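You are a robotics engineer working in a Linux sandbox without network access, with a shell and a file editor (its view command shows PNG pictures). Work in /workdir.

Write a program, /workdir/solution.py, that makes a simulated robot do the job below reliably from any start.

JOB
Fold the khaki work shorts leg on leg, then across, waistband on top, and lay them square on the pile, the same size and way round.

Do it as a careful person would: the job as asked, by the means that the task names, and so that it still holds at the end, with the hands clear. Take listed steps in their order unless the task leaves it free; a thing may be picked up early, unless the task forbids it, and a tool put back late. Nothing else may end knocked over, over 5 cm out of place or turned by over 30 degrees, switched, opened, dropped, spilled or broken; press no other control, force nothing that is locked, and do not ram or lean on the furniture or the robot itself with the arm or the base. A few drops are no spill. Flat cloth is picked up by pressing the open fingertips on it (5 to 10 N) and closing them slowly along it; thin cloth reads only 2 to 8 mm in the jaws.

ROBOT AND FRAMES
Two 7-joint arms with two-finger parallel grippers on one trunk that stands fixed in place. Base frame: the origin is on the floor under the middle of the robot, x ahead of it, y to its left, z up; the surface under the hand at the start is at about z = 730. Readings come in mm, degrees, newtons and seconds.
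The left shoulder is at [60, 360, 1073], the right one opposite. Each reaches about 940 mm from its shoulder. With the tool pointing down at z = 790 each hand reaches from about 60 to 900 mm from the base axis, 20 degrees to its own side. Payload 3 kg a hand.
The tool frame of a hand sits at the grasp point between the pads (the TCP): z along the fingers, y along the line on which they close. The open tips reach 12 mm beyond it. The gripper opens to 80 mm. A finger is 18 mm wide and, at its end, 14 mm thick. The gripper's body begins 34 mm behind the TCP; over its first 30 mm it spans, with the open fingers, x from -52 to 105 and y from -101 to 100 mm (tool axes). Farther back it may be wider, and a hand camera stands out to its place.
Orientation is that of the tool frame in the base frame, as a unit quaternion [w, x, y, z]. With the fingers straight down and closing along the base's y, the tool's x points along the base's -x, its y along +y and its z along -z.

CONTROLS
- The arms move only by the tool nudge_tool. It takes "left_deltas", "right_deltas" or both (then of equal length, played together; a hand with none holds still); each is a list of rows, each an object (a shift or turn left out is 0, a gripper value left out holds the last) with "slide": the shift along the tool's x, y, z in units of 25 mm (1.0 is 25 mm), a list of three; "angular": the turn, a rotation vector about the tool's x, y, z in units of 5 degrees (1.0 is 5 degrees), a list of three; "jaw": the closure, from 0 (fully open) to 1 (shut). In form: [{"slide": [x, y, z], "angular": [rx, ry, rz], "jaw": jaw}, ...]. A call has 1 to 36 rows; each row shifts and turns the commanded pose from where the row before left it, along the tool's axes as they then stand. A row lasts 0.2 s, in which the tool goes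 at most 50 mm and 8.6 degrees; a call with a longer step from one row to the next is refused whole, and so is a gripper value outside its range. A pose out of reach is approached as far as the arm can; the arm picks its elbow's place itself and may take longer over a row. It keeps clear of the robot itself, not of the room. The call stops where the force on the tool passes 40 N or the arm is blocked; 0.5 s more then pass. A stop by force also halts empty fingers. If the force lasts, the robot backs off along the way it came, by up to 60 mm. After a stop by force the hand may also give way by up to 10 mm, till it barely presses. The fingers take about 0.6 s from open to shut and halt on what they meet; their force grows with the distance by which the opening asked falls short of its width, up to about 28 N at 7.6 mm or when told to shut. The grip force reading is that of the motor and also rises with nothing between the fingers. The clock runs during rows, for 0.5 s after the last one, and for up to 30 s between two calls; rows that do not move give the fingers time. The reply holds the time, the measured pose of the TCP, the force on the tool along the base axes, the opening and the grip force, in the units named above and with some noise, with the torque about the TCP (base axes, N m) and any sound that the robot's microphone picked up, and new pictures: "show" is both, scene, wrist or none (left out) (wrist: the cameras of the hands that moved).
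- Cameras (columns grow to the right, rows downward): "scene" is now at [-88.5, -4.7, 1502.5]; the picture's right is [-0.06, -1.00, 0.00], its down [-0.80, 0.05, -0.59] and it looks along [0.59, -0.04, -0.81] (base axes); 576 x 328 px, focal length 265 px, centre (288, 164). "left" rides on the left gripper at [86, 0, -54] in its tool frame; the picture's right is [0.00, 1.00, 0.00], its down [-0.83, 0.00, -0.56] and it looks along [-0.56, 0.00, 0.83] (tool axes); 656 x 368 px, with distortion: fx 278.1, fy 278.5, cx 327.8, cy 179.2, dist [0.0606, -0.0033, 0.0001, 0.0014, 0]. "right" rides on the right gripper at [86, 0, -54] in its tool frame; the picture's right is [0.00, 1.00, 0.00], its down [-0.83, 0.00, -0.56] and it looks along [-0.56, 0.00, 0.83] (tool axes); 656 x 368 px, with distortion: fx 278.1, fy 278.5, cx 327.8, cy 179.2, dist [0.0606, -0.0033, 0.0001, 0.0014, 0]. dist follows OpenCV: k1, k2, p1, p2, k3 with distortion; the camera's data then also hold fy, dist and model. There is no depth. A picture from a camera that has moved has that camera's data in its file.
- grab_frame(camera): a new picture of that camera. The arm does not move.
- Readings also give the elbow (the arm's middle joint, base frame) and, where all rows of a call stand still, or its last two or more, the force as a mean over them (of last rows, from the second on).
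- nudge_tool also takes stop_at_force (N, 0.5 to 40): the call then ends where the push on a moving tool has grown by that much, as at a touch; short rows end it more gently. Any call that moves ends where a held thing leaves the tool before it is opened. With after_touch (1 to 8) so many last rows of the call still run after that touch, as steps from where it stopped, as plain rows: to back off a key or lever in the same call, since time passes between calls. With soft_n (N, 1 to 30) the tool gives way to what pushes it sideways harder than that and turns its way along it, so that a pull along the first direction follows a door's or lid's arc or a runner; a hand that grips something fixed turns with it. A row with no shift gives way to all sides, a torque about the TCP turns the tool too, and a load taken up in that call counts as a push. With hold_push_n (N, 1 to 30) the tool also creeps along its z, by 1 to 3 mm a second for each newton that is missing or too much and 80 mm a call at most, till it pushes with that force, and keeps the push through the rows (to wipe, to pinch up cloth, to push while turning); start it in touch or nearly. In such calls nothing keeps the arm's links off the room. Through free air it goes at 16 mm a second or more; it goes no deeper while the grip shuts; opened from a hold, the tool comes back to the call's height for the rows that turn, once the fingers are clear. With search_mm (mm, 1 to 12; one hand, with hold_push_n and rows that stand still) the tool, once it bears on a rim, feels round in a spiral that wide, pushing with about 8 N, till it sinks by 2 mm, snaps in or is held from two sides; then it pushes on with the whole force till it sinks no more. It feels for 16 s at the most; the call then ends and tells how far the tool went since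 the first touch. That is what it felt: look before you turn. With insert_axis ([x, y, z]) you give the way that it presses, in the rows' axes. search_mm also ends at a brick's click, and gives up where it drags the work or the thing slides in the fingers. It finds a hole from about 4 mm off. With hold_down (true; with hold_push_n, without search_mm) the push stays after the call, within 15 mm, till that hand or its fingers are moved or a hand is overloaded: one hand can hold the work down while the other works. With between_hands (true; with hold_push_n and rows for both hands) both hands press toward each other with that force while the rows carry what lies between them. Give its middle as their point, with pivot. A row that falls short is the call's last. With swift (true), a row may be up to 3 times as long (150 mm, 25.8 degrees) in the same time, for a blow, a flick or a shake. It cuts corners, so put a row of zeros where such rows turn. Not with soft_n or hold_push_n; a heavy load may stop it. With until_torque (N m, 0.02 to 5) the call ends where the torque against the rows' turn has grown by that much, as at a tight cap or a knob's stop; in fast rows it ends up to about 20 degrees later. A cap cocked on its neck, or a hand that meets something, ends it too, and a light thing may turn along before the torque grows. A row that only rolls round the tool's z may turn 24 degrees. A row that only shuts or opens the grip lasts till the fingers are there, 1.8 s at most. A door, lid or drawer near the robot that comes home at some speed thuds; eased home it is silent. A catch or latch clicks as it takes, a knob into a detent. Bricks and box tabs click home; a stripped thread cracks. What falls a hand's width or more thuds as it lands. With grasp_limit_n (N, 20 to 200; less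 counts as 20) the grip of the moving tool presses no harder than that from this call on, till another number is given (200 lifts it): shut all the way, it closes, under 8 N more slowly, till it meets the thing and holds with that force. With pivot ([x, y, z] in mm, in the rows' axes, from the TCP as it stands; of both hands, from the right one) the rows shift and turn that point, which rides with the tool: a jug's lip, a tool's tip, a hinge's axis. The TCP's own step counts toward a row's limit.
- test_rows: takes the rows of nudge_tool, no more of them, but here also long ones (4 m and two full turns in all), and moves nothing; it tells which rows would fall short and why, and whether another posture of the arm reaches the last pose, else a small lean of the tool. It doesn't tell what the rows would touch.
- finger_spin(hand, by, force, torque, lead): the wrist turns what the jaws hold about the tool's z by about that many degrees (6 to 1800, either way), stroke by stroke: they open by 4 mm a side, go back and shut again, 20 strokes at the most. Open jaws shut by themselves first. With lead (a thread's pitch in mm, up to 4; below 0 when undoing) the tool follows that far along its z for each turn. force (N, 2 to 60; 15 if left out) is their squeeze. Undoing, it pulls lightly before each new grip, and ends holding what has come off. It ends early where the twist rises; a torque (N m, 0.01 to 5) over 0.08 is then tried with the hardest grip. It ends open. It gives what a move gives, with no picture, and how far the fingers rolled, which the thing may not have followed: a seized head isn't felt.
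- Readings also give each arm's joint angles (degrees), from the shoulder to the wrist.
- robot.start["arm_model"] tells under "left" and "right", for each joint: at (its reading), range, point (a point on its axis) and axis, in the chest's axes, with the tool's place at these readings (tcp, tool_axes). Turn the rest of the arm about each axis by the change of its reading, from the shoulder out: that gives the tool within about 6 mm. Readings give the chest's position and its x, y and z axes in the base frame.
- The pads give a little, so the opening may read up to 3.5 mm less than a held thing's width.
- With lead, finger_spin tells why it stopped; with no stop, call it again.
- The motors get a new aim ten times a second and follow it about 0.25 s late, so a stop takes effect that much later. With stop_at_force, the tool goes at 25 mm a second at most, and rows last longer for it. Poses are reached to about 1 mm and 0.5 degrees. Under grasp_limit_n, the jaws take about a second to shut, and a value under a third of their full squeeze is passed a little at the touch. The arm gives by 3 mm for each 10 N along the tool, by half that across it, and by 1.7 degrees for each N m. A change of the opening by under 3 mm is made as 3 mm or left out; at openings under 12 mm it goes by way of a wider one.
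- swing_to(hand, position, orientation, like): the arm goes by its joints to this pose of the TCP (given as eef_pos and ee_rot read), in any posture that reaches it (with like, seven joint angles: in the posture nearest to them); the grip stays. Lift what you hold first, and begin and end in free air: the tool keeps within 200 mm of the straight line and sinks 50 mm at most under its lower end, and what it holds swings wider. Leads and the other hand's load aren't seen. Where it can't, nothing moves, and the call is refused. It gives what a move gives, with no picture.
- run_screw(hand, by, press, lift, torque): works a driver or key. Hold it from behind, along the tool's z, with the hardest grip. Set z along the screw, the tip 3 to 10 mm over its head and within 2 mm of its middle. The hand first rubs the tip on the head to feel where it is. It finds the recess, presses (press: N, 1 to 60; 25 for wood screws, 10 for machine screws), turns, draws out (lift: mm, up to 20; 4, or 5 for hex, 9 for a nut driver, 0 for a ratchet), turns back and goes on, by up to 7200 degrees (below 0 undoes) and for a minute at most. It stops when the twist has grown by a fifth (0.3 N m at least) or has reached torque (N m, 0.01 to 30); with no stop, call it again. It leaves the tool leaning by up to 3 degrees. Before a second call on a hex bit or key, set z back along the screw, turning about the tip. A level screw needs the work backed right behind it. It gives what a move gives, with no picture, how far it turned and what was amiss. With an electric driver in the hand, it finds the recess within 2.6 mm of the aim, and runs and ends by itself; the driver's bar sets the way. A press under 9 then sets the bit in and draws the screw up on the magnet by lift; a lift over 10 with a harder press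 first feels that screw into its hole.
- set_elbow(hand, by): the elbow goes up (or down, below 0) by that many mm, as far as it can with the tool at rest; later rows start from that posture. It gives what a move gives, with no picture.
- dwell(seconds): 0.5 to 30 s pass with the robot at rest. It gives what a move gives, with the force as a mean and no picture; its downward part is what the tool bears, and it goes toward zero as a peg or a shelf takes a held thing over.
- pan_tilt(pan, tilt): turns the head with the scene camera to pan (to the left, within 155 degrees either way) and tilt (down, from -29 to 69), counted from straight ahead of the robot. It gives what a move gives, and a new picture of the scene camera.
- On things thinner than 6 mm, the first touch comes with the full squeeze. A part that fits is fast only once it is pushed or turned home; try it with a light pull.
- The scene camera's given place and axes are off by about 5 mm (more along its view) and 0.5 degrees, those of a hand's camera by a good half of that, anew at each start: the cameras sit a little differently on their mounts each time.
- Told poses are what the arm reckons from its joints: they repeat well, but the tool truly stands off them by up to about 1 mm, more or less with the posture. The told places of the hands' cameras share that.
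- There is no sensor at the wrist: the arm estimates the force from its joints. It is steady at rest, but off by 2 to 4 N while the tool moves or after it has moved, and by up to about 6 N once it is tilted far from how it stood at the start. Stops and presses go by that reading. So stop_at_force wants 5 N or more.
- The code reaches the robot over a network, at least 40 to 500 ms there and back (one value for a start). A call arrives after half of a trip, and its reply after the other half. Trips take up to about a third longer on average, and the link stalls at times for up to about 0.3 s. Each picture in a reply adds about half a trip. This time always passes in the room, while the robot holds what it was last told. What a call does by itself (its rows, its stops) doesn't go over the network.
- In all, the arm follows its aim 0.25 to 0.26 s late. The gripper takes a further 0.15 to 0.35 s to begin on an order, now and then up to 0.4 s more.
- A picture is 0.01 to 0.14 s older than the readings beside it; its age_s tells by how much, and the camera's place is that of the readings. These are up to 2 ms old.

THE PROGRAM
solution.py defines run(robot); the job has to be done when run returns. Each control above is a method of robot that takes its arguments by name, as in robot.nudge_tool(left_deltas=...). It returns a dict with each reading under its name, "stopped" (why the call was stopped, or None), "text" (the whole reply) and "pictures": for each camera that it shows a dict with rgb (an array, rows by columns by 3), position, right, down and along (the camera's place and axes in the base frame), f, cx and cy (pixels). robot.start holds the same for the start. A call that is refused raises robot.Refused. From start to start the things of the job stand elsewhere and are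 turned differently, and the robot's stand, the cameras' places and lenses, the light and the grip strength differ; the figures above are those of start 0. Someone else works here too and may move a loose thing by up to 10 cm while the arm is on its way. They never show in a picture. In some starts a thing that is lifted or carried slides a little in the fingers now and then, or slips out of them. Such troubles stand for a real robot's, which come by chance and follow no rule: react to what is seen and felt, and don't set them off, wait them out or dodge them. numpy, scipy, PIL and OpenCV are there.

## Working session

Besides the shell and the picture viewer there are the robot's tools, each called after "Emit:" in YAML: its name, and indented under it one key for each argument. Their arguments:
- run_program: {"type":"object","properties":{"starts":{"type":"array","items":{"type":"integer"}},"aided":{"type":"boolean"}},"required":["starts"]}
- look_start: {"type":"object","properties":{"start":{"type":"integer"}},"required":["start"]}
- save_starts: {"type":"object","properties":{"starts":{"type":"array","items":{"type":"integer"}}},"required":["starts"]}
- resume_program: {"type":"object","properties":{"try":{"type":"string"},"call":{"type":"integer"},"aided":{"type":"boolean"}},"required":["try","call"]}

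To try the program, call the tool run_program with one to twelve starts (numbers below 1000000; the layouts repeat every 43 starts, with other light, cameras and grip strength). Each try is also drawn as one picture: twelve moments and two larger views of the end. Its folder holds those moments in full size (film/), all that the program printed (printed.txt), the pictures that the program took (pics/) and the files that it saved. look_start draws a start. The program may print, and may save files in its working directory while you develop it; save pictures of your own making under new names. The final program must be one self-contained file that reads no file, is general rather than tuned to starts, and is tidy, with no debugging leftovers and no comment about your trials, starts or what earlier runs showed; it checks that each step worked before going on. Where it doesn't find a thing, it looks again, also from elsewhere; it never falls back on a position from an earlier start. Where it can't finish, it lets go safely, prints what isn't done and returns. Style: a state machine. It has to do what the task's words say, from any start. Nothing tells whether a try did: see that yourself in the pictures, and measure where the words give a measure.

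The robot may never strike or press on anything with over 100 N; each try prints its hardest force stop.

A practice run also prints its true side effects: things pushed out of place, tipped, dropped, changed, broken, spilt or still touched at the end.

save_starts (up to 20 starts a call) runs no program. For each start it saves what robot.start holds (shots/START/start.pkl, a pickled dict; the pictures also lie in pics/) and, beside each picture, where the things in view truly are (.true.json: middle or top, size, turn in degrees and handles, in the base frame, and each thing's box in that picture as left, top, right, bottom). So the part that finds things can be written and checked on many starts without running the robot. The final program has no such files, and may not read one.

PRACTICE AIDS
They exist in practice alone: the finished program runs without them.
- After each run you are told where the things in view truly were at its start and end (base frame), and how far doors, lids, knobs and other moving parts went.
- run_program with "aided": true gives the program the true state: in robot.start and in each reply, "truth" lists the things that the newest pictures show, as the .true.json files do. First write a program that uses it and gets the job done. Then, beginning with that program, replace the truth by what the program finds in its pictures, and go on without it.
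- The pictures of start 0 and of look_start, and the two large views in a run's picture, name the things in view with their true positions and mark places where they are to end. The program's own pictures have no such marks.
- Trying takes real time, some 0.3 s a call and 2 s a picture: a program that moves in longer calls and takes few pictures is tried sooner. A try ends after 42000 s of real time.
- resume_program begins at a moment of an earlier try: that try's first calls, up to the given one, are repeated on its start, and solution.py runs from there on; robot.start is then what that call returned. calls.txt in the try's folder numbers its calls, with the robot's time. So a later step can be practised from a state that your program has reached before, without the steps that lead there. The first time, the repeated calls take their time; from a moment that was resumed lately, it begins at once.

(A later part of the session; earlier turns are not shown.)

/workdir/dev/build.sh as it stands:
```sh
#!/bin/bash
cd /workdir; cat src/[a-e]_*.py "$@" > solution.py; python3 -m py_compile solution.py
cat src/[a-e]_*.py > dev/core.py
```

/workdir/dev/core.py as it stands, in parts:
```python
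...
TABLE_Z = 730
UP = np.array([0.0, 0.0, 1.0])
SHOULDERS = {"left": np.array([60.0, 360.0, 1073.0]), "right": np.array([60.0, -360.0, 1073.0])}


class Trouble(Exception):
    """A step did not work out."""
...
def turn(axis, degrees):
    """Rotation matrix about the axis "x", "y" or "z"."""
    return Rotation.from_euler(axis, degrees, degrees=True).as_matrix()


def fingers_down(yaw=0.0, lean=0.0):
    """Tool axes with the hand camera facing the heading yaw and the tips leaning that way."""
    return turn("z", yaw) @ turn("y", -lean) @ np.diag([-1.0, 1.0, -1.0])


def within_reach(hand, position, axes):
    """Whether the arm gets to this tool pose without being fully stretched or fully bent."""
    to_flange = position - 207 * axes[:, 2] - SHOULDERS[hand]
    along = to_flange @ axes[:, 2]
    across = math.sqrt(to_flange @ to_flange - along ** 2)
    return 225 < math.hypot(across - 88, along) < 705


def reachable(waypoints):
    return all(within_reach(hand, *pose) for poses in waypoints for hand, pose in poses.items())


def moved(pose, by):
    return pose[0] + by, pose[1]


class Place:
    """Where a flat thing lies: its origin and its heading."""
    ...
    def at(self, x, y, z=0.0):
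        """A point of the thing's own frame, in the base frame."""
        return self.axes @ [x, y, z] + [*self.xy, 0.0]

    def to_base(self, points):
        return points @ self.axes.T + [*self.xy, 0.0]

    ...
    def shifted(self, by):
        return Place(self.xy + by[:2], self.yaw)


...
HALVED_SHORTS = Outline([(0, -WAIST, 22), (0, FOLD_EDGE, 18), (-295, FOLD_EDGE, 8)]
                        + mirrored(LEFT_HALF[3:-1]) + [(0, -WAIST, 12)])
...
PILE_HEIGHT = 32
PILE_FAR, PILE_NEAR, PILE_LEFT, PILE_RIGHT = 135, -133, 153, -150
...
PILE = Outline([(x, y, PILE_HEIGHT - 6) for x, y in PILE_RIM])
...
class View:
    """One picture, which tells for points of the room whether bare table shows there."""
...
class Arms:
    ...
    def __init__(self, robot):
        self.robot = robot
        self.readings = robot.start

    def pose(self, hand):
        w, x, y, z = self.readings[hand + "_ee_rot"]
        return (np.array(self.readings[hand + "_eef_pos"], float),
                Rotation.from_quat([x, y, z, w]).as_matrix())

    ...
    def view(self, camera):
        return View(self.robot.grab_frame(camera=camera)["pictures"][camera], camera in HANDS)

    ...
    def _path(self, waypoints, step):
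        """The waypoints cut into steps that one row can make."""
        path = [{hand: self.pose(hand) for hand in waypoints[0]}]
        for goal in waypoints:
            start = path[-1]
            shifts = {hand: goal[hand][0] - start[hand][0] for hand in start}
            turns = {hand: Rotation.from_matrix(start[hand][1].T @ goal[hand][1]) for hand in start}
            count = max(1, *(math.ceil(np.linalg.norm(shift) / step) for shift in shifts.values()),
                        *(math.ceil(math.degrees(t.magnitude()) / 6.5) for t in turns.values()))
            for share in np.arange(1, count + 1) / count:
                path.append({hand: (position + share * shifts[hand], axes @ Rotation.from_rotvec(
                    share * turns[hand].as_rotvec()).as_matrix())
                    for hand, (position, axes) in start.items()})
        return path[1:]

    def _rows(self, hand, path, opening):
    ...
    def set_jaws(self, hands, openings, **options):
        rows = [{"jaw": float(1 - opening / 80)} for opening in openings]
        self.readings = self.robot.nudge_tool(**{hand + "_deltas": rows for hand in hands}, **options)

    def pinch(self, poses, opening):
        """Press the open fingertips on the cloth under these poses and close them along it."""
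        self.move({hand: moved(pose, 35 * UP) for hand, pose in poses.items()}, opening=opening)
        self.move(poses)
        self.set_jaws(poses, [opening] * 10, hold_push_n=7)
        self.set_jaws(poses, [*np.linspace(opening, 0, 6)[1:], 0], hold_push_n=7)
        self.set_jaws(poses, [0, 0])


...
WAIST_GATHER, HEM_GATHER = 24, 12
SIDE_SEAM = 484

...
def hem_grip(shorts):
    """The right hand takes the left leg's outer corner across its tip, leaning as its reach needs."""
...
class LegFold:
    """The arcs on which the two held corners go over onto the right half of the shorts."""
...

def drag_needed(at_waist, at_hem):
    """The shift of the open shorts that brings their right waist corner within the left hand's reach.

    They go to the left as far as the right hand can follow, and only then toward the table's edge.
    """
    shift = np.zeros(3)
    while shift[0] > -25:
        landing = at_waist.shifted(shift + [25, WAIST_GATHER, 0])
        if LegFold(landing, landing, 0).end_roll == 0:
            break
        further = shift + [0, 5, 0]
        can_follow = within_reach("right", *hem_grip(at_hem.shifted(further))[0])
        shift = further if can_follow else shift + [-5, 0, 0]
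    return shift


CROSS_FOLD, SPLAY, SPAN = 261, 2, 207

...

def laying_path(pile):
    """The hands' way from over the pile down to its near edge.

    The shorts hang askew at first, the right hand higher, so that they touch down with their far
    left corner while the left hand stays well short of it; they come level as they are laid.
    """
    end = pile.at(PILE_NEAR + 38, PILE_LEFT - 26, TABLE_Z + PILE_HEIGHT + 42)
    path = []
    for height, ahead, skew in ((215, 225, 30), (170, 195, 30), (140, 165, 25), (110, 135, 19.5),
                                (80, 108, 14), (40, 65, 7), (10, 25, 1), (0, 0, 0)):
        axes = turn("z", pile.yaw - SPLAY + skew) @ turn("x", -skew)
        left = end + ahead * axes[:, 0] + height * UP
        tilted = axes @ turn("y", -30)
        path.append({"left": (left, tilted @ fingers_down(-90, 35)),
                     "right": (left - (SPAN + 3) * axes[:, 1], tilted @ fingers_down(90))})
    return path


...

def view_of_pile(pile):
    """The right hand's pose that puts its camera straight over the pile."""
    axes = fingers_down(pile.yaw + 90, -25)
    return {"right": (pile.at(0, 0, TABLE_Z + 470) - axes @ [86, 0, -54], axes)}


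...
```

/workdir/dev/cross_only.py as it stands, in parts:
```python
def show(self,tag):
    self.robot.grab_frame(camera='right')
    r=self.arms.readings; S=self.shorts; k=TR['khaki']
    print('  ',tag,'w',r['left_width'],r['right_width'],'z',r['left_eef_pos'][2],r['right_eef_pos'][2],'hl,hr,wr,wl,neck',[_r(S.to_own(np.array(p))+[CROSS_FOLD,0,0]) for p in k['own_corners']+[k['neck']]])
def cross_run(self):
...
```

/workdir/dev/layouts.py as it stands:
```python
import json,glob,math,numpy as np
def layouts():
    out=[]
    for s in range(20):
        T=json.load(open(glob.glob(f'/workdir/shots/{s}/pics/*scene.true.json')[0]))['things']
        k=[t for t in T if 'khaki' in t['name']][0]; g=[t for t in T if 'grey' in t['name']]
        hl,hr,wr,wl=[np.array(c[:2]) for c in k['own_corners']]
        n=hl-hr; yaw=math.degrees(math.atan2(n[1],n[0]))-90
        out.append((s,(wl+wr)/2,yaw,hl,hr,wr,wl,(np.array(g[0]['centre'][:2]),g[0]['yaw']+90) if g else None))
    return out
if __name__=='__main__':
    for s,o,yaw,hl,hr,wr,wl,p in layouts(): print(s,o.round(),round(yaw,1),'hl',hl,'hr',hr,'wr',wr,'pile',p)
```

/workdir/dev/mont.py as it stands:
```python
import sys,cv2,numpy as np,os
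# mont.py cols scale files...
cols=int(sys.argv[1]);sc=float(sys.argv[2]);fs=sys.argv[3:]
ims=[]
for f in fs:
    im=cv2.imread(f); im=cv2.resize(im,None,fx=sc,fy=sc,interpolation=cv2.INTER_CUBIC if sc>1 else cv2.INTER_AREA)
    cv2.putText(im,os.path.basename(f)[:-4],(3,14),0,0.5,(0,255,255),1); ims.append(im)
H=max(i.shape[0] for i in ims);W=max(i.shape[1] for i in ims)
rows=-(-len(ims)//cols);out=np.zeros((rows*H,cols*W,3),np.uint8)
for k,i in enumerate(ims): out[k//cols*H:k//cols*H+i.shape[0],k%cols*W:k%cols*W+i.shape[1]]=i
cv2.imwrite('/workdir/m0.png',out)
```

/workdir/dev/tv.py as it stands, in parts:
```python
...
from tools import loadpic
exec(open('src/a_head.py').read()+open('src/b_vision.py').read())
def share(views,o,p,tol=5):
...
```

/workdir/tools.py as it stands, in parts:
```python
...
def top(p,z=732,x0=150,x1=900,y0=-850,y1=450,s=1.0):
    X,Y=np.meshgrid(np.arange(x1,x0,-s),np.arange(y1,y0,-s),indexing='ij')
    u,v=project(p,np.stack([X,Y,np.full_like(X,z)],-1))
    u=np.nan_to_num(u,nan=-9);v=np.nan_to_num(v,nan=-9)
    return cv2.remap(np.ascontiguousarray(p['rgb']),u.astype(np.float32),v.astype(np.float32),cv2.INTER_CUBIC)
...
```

```bash
cd /workdir; python3 dev/layouts.py | cut -c1-200; python3 dev/mont.py 3 1 shots/{14,17,3,5,13,8}/pics/000_scene.png; cat tools.py
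```

```text
0 [774. -19.] 3.0 hl [279. 274.] hr [ 312. -359.] wr [ 785. -215.] pile (array([ 455., -535.]), 1.0)
1 [776. 110.] 7.9 hl [258. 360.] hr [ 345. -268.] wr [804. -84.] pile (array([ 472., -564.]), 0.0)
2 [774.  31.] 3.0 hl [279. 324.] hr [ 312. -309.] wr [ 785. -165.] pile (array([ 580., -552.]), -9.0)
3 [774. -69.] 3.0 hl [279. 224.] hr [ 312. -409.] wr [ 785. -265.] pile (array([ 584., -673.]), -3.0)
4 [774. -19.] 3.0 hl [279. 274.] hr [ 312. -359.] wr [ 785. -215.] pile (array([ 560., -548.]), -1.0)
5 [858.  96.] 3.4 hl [361. 385.] hr [ 399. -248.] wr [ 870. -100.] pile (array([ 561., -528.]), -6.0)
6 [824. -19.] 3.0 hl [329. 274.] hr [ 362. -359.] wr [ 835. -215.] pile None
7 [774.  31.] 3.0 hl [279. 324.] hr [ 312. -309.] wr [ 785. -165.] pile (array([ 563., -534.]), -4.0)
8 [774.  81.] 3.0 hl [279. 374.] hr [ 312. -259.] wr [ 785. -115.] pile (array([ 592., -495.]), -21.0)
9 [764. 128.] 0.6 hl [282. 442.] hr [ 289. -192.] wr [767. -68.] pile None
10 [818.  78.] 2.4 hl [326. 375.] hr [ 353. -258.] wr [ 827. -118.] pile (array([ 568., -570.]), -10.0)
11 [824.  81.] 3.0 hl [329. 374.] hr [ 362. -259.] wr [ 835. -115.] pile (array([ 648., -508.]), 2.0)
12 [774.  31.] 3.0 hl [279. 324.] hr [ 312. -309.] wr [ 785. -165.] pile (array([ 480., -546.]), -11.0)
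13 [769. 136.] 4.5 hl [266. 416.] hr [ 316. -216.] wr [785. -60.] pile (array([ 552., -502.]), 16.0)
14 [816.  74.] 3.2 hl [320. 366.] hr [ 355. -268.] wr [ 827. -122.] pile (array([ 481., -522.]), -13.0)
15 [774. -69.] 3.0 hl [279. 224.] hr [ 312. -409.] wr [ 785. -265.] pile (array([ 586., -595.]), 2.0)
16 [824. 131.] 3.0 hl [329. 424.] hr [ 362. -209.] wr [835. -65.] pile (array([ 548., -415.]), 17.0)
17 [774.  31.] 3.0 hl [279. 324.] hr [ 312. -309.] wr [ 785. -165.] pile (array([ 588., -574.]), -22.0)
18 [774.  31.] 3.0 hl [279. 324.] hr [ 312. -309.] wr [ 785. -165.] pile (array([ 541., -542.]), 24.0)
19 [774.  31.] 3.0 hl [279. 324.] hr [ 312. -309.] wr [ 785. -165.] pile (array([ 556., -546.]), 2.0)
import numpy as np, cv2, pickle, json
def project(p,P):
    d=P-np.array(p['position'])
    x=d@np.array(p['right']); y=d@np.array(p['down']); z=d@np.array(p['along'])
    z=np.where(z>1,z,np.nan)
    x=x/z;y=y/z
    if 'dist' in p:
        k1,k2,p1,p2,k3=p['dist']; r2=x*x+y*y
        r2=np.where(r2<3,r2,np.nan)
        g=1+k1*r2+k2*r2**2+k3*r2**3
        x,y=x*g+2*p1*x*y+p2*(r2+2*x*x), y*g+p1*(r2+2*y*y)+2*p2*x*y
    return p['f']*x+p['cx'], p.get('fy',p['f'])*y+p['cy']
def top(p,z=732,x0=150,x1=900,y0=-850,y1=450,s=1.0):
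    X,Y=np.meshgrid(np.arange(x1,x0,-s),np.arange(y1,y0,-s),indexing='ij')
    u,v=project(p,np.stack([X,Y,np.full_like(X,z)],-1))
    u=np.nan_to_num(u,nan=-9);v=np.nan_to_num(v,nan=-9)
    return cv2.remap(np.ascontiguousarray(p['rgb']),u.astype(np.float32),v.astype(np.float32),cv2.INTER_CUBIC)
def loadpic(path):
    p=json.load(open(path.replace('.png','.json')));p['rgb']=cv2.imread(path)[...,::-1].copy();return p
```

View /workdir/m0.png

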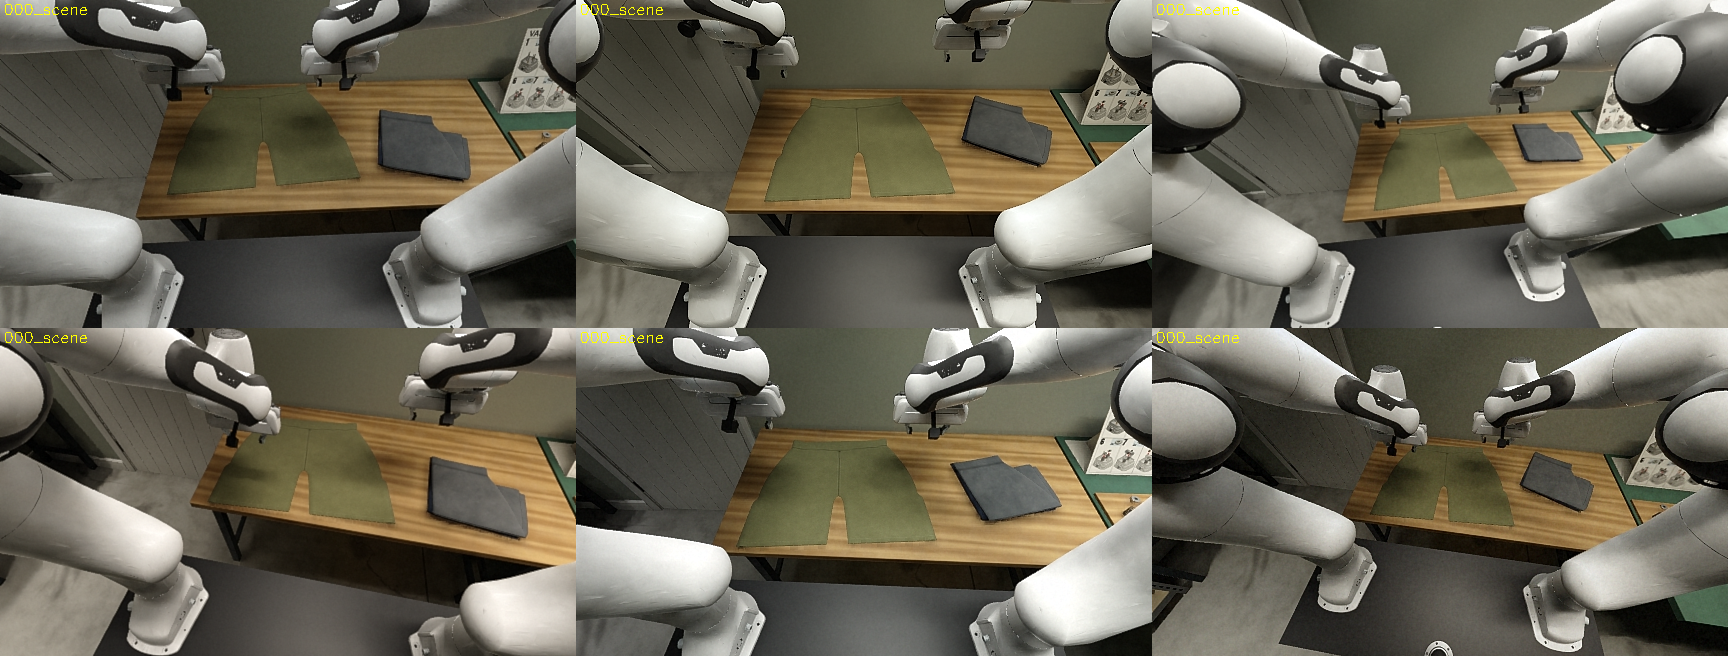

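```bash
cd /workdir; dev/build.sh; python3 - <<'E'
import pickle,sys,numpy as np,glob
sys.path[:0]=['/workdir','/workdir/dev']
from core import *
from tools import loadpic
s=pickle.load(open('shots/0/start.pkl','rb'))
m=s['arm_model']['right']
print(m.keys() if isinstance(m,dict) else m)
for j in m['joints'] if 'joints' in m else []: print(j['at'],j['range'])
def table_end(view):
    xs=np.arange(600,1200,2.0); ys=np.arange(-900,400,10.0)
    grid=np.stack(np.meshgrid(xs,ys,[float(TABLE_Z)],indexing='ij'),-1)[:,:,0]
    wood=view.wood(grid).sum(axis=1)
    k=view.blur
    sums=np.pad(wood.cumsum(),(1,0)); steps=(2*sums[k:-k]-sums[2*k:]-sums[:-2*k])/(2*k)
    return xs[steps.argmax()+k]-1, steps.max()
for st in range(20):
    s=pickle.load(open(f'shots/{st}/start.pkl','rb'))
    print(st,[ (c,)+tuple(round(float(v)) for v in table_end(View(p,c!='scene'))) for c,p in s['pictures'].items()])
E
```

```text
dict_keys(['at', 'range', 'point', 'axis', 'slides', 'tcp', 'tool_axes'])
0 [('scene', 869, 101), ('right', 851, 69), ('left', 843, 59)]
1 [('scene', 857, 105), ('right', 841, 83), ('left', 847, 55)]
2 [('scene', 875, 105), ('right', 847, 83), ('left', 847, 58)]
3 [('scene', 845, 97), ('right', 847, 89), ('left', 849, 50)]
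4 [('scene', 839, 109), ('right', 849, 85), ('left', 845, 59)]
5 [('scene', 945, 91), ('right', 953, 78), ('left', 939, 41)]
6 [('scene', 907, 90), ('right', 899, 92), ('left', 897, 51)]
7 [('scene', 857, 92), ('right', 847, 86), ('left', 849, 46)]
8 [('scene', 843, 76), ('right', 845, 67), ('left', 843, 47)]
9 [('scene', 849, 102), ('right', 845, 74), ('left', 841, 40)]
10 [('scene', 919, 94), ('right', 901, 93), ('left', 901, 52)]
11 [('scene', 901, 96), ('right', 895, 76), ('left', 899, 53)]
12 [('scene', 863, 103), ('right', 845, 91), ('left', 847, 57)]
13 [('scene', 827, 98), ('right', 849, 82), ('left', 847, 48)]
14 [('scene', 841, 96), ('right', 847, 75), ('left', 843, 49)]
15 [('scene', 859, 103), ('right', 841, 84), ('left', 853, 62)]
16 [('scene', 911, 94), ('right', 893, 38), ('left', 899, 43)]
17 [('scene', 853, 107), ('right', 851, 93), ('left', 847, 56)]
18 [('scene', 839, 103), ('right', 851, 98), ('left', 841, 54)]
19 [('scene', 853, 105), ('right', 841, 88), ('left', 845, 65)]
```

```bash
cd /workdir; python3 - <<'E'
import pickle
s=pickle.load(open('shots/0/start.pkl','rb'))
for h in ('left','right'):
    m=s['arm_model'][h]
    print(m['at'],m['range'],m['slides'])
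E
cat runs/035_start17/printed.txt | head -30; grep -n "" runs/035_start16/calls.txt | cut -c1-110 | sed -n 20,50p
```

```text
[6.75, 9.7, 4.91, 107.81, -0.92, 62.53, 12.06] [[-164.0, 164.0], [-99.0, 99.0], [-164.0, 164.0], [6.0, 174.0], [-164.0, 164.0], [-33.0, 179.0], [-209.0, 119.0]] [False, False, False, False, False, False, False]
[8.74, -0.86, 7.49, 135.97, 0.18, 44.85, 16.08] [[-164.0, 164.0], [-99.0, 99.0], [-164.0, 164.0], [6.0, 174.0], [-164.0, 164.0], [-33.0, 179.0], [-209.0, 119.0]] [False, False, False, False, False, False, False]
take_corners 32.2 w 4.0 3.0
   drag [ 0. 35.]
   RIGHT_HEM (770, 111) 9.2 sh 0.86 err (2, -4) moved (34, -18)
fold_over 38.5 w 4.0 2.9
   F 58.7 [-3.2, 1.3, 11.5] [587.1, -566.2, 772.4]
   F 76.5 [-5.4, 0.8, 13.6] [613.4, -409.9, 772.4]
   F 77.7 [-1.7, -4.5, 12.6] [614.1, -394.8, 772.2]
   HALVED_SHORTS (774, 97) 7.3 sh 0.89 TRUE yaw 8.6 at (772, 109) wl-wr (-9, -15, 20) hl-hr (4, 9, 20) neck (-1, -24, 753) top 763
   ! 95.6 ['stopped in row 4 (right hand): the held thing left the tool; the commanded pose is now the measured one']
take_across 100.8 w 6.8 8.2
   ! 104.3 ['stopped in row 15 (right hand): the force on the tool passed its limit at 126 N (the readings are from after the stop); the commanded pose is now the measured one']
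EXC Trouble('a move was stopped: stopped in row 15 (right hand): the force on the tool passed its limit at 126 N (the readings are from after the stop); the commanded pose is now the measured one') [('lay_on_pile', 574), ('move', 251)]
20:20 45.6 s nudge_tool
21:21 47.0 s nudge_tool
22:22 48.3 s nudge_tool
23:23 50.0 s nudge_tool
24:24 52.4 s nudge_tool
25:25 57.7 s nudge_tool
26:26 57.8 s grab_frame
27:27 61.9 s nudge_tool
28:28 62.0 s grab_frame
29:29 62.2 s grab_frame
30:30 64.1 s nudge_tool
31:31 65.9 s nudge_tool
32:32 67.0 s nudge_tool
33:33 69.6 s nudge_tool
34:34 73.8 s nudge_tool
35:35 79.6 s nudge_tool
36:36 82.8 s nudge_tool
37:37 85.8 s nudge_tool
38:38 85.9 s grab_frame
39:39 93.5 s nudge_tool
40:40 94.9 s nudge_tool
41:41 96.1 s nudge_tool
42:42 97.8 s nudge_tool
43:43 102.6 s nudge_tool
44:44 102.7 s grab_frame
45:45 107.5 s nudge_tool
```

```bash
cd /workdir; python3 - <<'E'
import sys,pickle,numpy as np,cv2
sys.path[:0]=['/workdir','/workdir/dev']
from tools import *
ims=[]
for st in (14,10,17):
  s=pickle.load(open(f'shots/{st}/start.pkl','rb'))
  for z in (0,730):
    im=top(s['pictures']['scene'],z,0,1500,-200,1500,4)[...,::-1]; im=(255*(im/255.)**0.5).astype(np.uint8).copy()
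    for x in range(200,1500,200):
        for y in range(0,1500,200): cv2.drawMarker(im,(int((1500-y)/4),int((1500-x)/4)),(0,255,255),0,5)
    cv2.putText(im,f'{st} z={z}',(3,14),0,0.45,(0,255,255),1); ims.append(im)
  print(st,s['left_eef_pos'])
cv2.imwrite('m0.png',np.vstack([np.hstack(ims[0::2]),np.hstack(ims[1::2])]))
E
```

```text
14 [473.4, 230.2, 1023.5]
10 [513.6, 255.0, 980.8]
17 [577.6, 290.2, 1008.8]
```

View /workdir/m0.png

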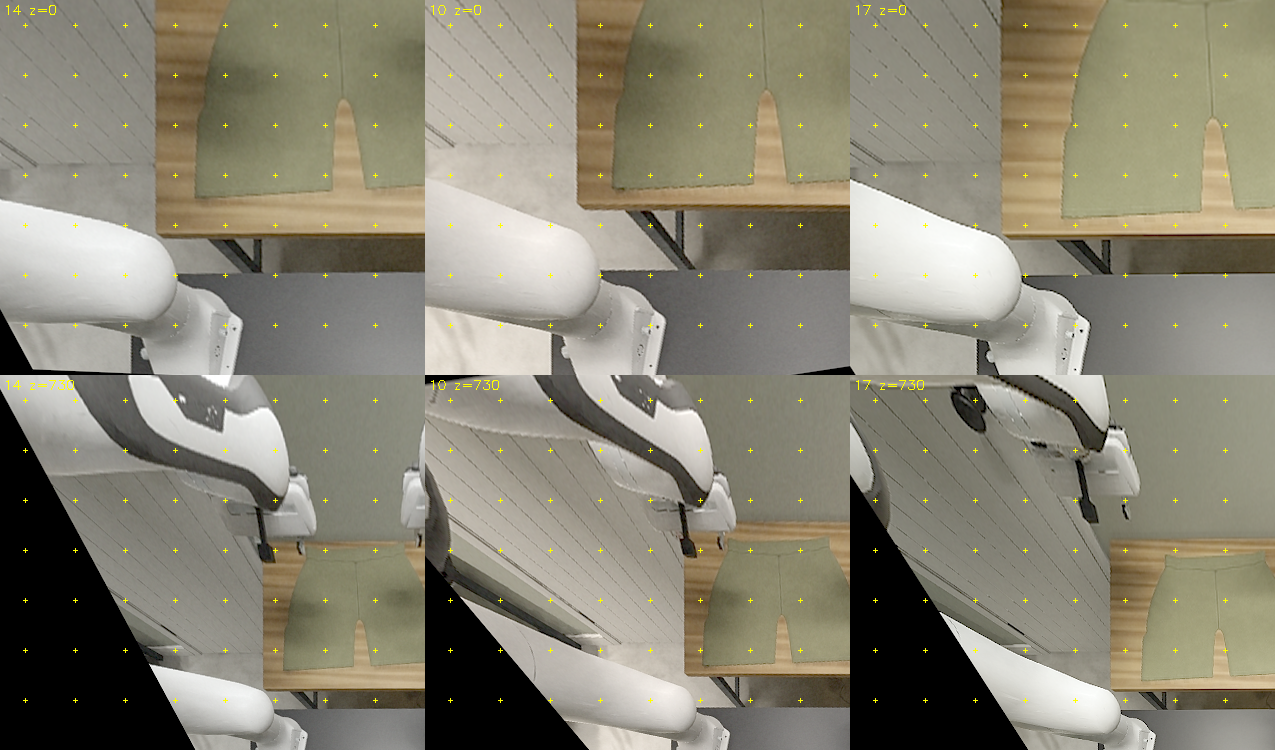

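```bash
cd /workdir; rm -rf src_old2; cp -r src src_old2; python3 - <<'E'
import re
def sub(f,a,b):
    s=open(f).read(); assert s.count(a)==1,(f,a,s.count(a)); open(f,'w').write(s.replace(a,b))
A,B,C,D='src/a_head.py','src/b_vision.py','src/c_arms.py','src/d_plan.py'
sub(A,'''def reachable(waypoints):
    return all(within_reach(hand, *pose) for poses in waypoints for hand, pose in poses.items())
''','''def front_of(pose):
    """How far ahead the gripper extends in this pose."""
    position, axes = pose
    return (position + GRIPPER @ axes.T)[:, 0].max()
''')
sub(A,'''-360.0, 1073.0])}
''','''-360.0, 1073.0])}
GRIPPER = np.array([(x, y, z) for x in (-52, 105) for y in (-101, 101) for z in (-34, -100)]
                   + [(0, -54, 12), (0, 54, 12)])
''')
open(B,'a').write('''

def find_wall(view):
    """How far ahead the table ends at the wall, or None if that is not seen."""
    ahead, side = np.arange(600.0, 1200.0, 2), view.blur
    grid = np.stack(np.meshgrid(ahead, np.arange(-900.0, 400.0, 10), [TABLE_Z], indexing="ij"), axis=-1)
    sums = np.pad(view.wood(grid[:, :, 0]).sum(axis=1).cumsum(), (1, 0))
    steps = (2 * sums[side:-side] - sums[2 * side:] - sums[:-2 * side]) / (2 * side)
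    return ahead[steps.argmax() + side] if steps.max() > 25 else None
''')
sub(C,'''        self.readings = robot.start
''','''        self.readings = robot.start
        self.wall = math.inf
''')
sub(C,'''        return path[1:]
''','''        return [{hand: self._off_wall(pose) for hand, pose in poses.items()} for poses in path[1:]]

    def _off_wall(self, pose):
        return moved(pose, [min(0, self.wall - 8 - front_of(pose)), 0, 0])
''')
sub(C,'''    def pinch(self, poses, opening):''','''    def pinch(self, poses, opening, push, rows):''')
sub(C,'''        self.set_jaws(poses, [opening] * 10, hold_push_n=7)
        self.set_jaws(poses, [*np.linspace(opening, 0, 6)[1:], 0], hold_push_n=7)
''','''        self.set_jaws(poses, [opening] * 10, hold_push_n=push)
        self.set_jaws(poses, [*np.linspace(opening, 0, rows + 1)[1:], 0], hold_push_n=push)
''')
sub(D,'SIDE_SEAM = 484','SIDE_SEAM = 491')
sub(D,'CROSS_FOLD, SPLAY, SPAN = 261','CROSS_FOLD, SPLAY, SPAN = 258')
s=open(D).read()
i=s.index('def drag_needed'); j=s.index('CROSS_FOLD, SPLAY')
s=s[:i]+'''def drag_needed(at_waist, at_hem, wall):
    """The shift of the open shorts that lets the left hand get to their right waist corner.

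    For reach they go to the left as far as the right hand can follow, and only then toward the
    table's edge. For room at the wall they go toward the edge.
    """
    shift = np.zeros(3)
    while shift[0] > -45:
        landing = at_waist.shifted(shift + [25, WAIST_GATHER, 0])
        fold = LegFold(landing, landing, 0)
        further = shift + [0, 5, 0]
        if front_of(fold.poses(1)["left"]) > wall - 15:
            shift[0] -= 5
        elif fold.end_roll == 0 or shift[0] <= -25 and not can_take_hem(at_hem.shifted(further)):
            break
        elif can_take_hem(at_hem.shifted(further)):
            shift = further
        else:
            shift[0] -= 5
    return shift


def can_take_hem(shorts):
    return within_reach("right", *hem_grip(shorts)[0])


'''+s[j:]
i=s.index('def laying_path'); j=s.index('def view_of_pile')
s=s[:i]+'''def laying_path(pile, skew):
    """The hands' way from over the pile down to its near edge.

    The shorts hang askew at first, the right hand higher, so that they touch down with their far
    left corner while the left hand stays well short of it; they come level as they are laid.
    """
    end = pile.at(PILE_NEAR + 29, PILE_LEFT - 26, TABLE_Z + PILE_HEIGHT + 42)
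    touch = 250 * math.cos(math.radians(skew)) + 28 * math.sin(math.radians(skew)) - 42
    stations = [(touch + 35, touch + 29), *((h, h + 24) for h in np.linspace(touch, 40, 5)),
                (10, 24), (0, 0)]
    path = []
    for height, ahead in stations:
        askew = skew * min(1, height / (0.85 * touch))
        axes = turn("z", pile.yaw - SPLAY + askew) @ turn("x", -askew)
        left = end + ahead * axes[:, 0] + height * UP
        tilted = axes @ turn("y", -30)
        path.append({"left": (left, tilted @ fingers_down(-90, 35)),
                     "right": (left - (SPAN + 3) * axes[:, 1], tilted @ fingers_down(90))})
    return path


def feasible_path(pile, wall):
    """The least skewed laying path that is within reach and clear of the wall, or None."""
    for skew in (15, 20, 25, 30):
        path = laying_path(pile, skew)
        if all(within_reach("left", *poses["left"]) and max(map(front_of, poses.values())) < wall - 15
               for poses in path):
            return path
    return None


def pile_shift_needed(pile, wall):
    """The shortest shift, to the left and nearer, after which the shorts can be laid on the pile."""
    way = turn("z", pile.yaw + PUSH_ANGLE)[:, 1]
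    for distance in range(10, 300, 10):
        shift = distance * way - [min(distance, 20), 0, 0]
        if feasible_path(pile.shifted(shift), wall):
            return shift + 10 * way
    raise Trouble("the pile is too far away")


'''+s[j:]
s=s.replace('CROSS_FOLD, SPLAY, SPAN = 258, 2, 207\n','CROSS_FOLD, SPLAY, SPAN = 258, 2, 207\nPUSH_ANGLE = 28\n')
open(D,'w').write(s)
E
dev/build.sh; cat > dev/plan3.py <<'E'
import sys,pickle; sys.path[:0]=['/workdir','/workdir/dev']
from core import *
from layouts import layouts
for s,o,yaw,hl,hr,wr,wl,p in layouts():
    st=pickle.load(open(f'shots/{s}/start.pkl','rb')); wall=find_wall(View(st['pictures']['right'],True))
    S=Place(o,yaw); d=drag_needed(S,S,wall); line=f"{s} wall {wall:.0f} drag {d[:2]}"
    if p:
        P=Place(*p); path=feasible_path(P,wall)
        sh=np.zeros(3) if path else pile_shift_needed(P,wall)
        P2=P.shifted(sh); path=feasible_path(P2,wall)
        v=path[0]['right'][0]-path[0]['left'][0]; skew=math.degrees(math.asin(v[2]/210))
        a=S.shifted(d+[0,20,0]).to_base(HALVED_SHORTS.points)[:,:2]; b=P2.to_base(PILE.points)[:,:2]
        gap=np.linalg.norm(a[:,None]-b[None],axis=2).min(); near=b[:,0].min()-(wall-605)
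        line+=f" pile {P.xy} {P.yaw} shift {sh[:2].round()} skew {skew:.0f} gap {gap:.0f} near {near:.0f}"
    print(line)
E
python3 dev/plan3.py
```

```text
0 wall 852 drag [  0. 115.] pile [ 455. -535.] 1.0 shift [0. 0.] skew 15 gap 157 near 77
1 wall 842 drag [-25.   0.] pile [ 472. -564.] 0.0 shift [0. 0.] skew 15 gap 161 near 102
2 wall 848 drag [ 0. 65.] pile [ 580. -552.] -9.0 shift [-30.  28.] skew 30 gap 143 near 158
3 wall 848 drag [  0. 165.] pile [ 584. -673.] -3.0 shift [-75. 118.] skew 20 gap 177 near 127
4 wall 850 drag [  0. 115.] pile [ 560. -548.] -1.0 shift [-19.  18.] skew 20 gap 160 near 161
5 wall 954 drag [-25.  50.] pile [ 561. -528.] -6.0 shift [0. 0.] skew 25 gap 191 near 68
6 wall 900 drag [-20. 165.]
7 wall 848 drag [ 0. 65.] pile [ 563. -534.] -4.0 shift [0. 0.] skew 25 gap 162 near 179
8 wall 846 drag [ 0. 15.] pile [ 592. -495.] -21.0 shift [-26.  50.] skew 30 gap 62 near 159
9 wall 846 drag [0. 0.]
10 wall 902 drag [-15.  65.] pile [ 568. -570.] -10.0 shift [-32.  38.] skew 30 gap 194 near 88
11 wall 896 drag [-20.  65.] pile [ 648. -508.] 2.0 shift [-35.  26.] skew 20 gap 174 near 189
12 wall 846 drag [ 0. 65.] pile [ 480. -546.] -11.0 shift [0. 0.] skew 25 gap 153 near 86
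13 wall 850 drag [0. 0.] pile [ 552. -502.] 16.0 shift [0. 0.] skew 15 gap 186 near 142
14 wall 848 drag [-35.  35.] pile [ 481. -522.] -13.0 shift [0. 0.] skew 20 gap 137 near 82
15 wall 842 drag [  0. 165.] pile [ 586. -595.] 2.0 shift [-50.  52.] skew 20 gap 178 near 166
16 wall 894 drag [-20.  15.] pile [ 548. -415.] 17.0 shift [0. 0.] skew 15 gap 111 near 92
17 wall 852 drag [ 0. 65.] pile [ 588. -574.] -22.0 shift [-33. 119.] skew 30 gap 67 near 142
18 wall 852 drag [ 0. 65.] pile [ 541. -542.] 24.0 shift [-44.  18.] skew 15 gap 151 near 71
19 wall 842 drag [ 0. 65.] pile [ 556. -546.] 2.0 shift [0. 0.] skew 20 gap 184 near 186
```

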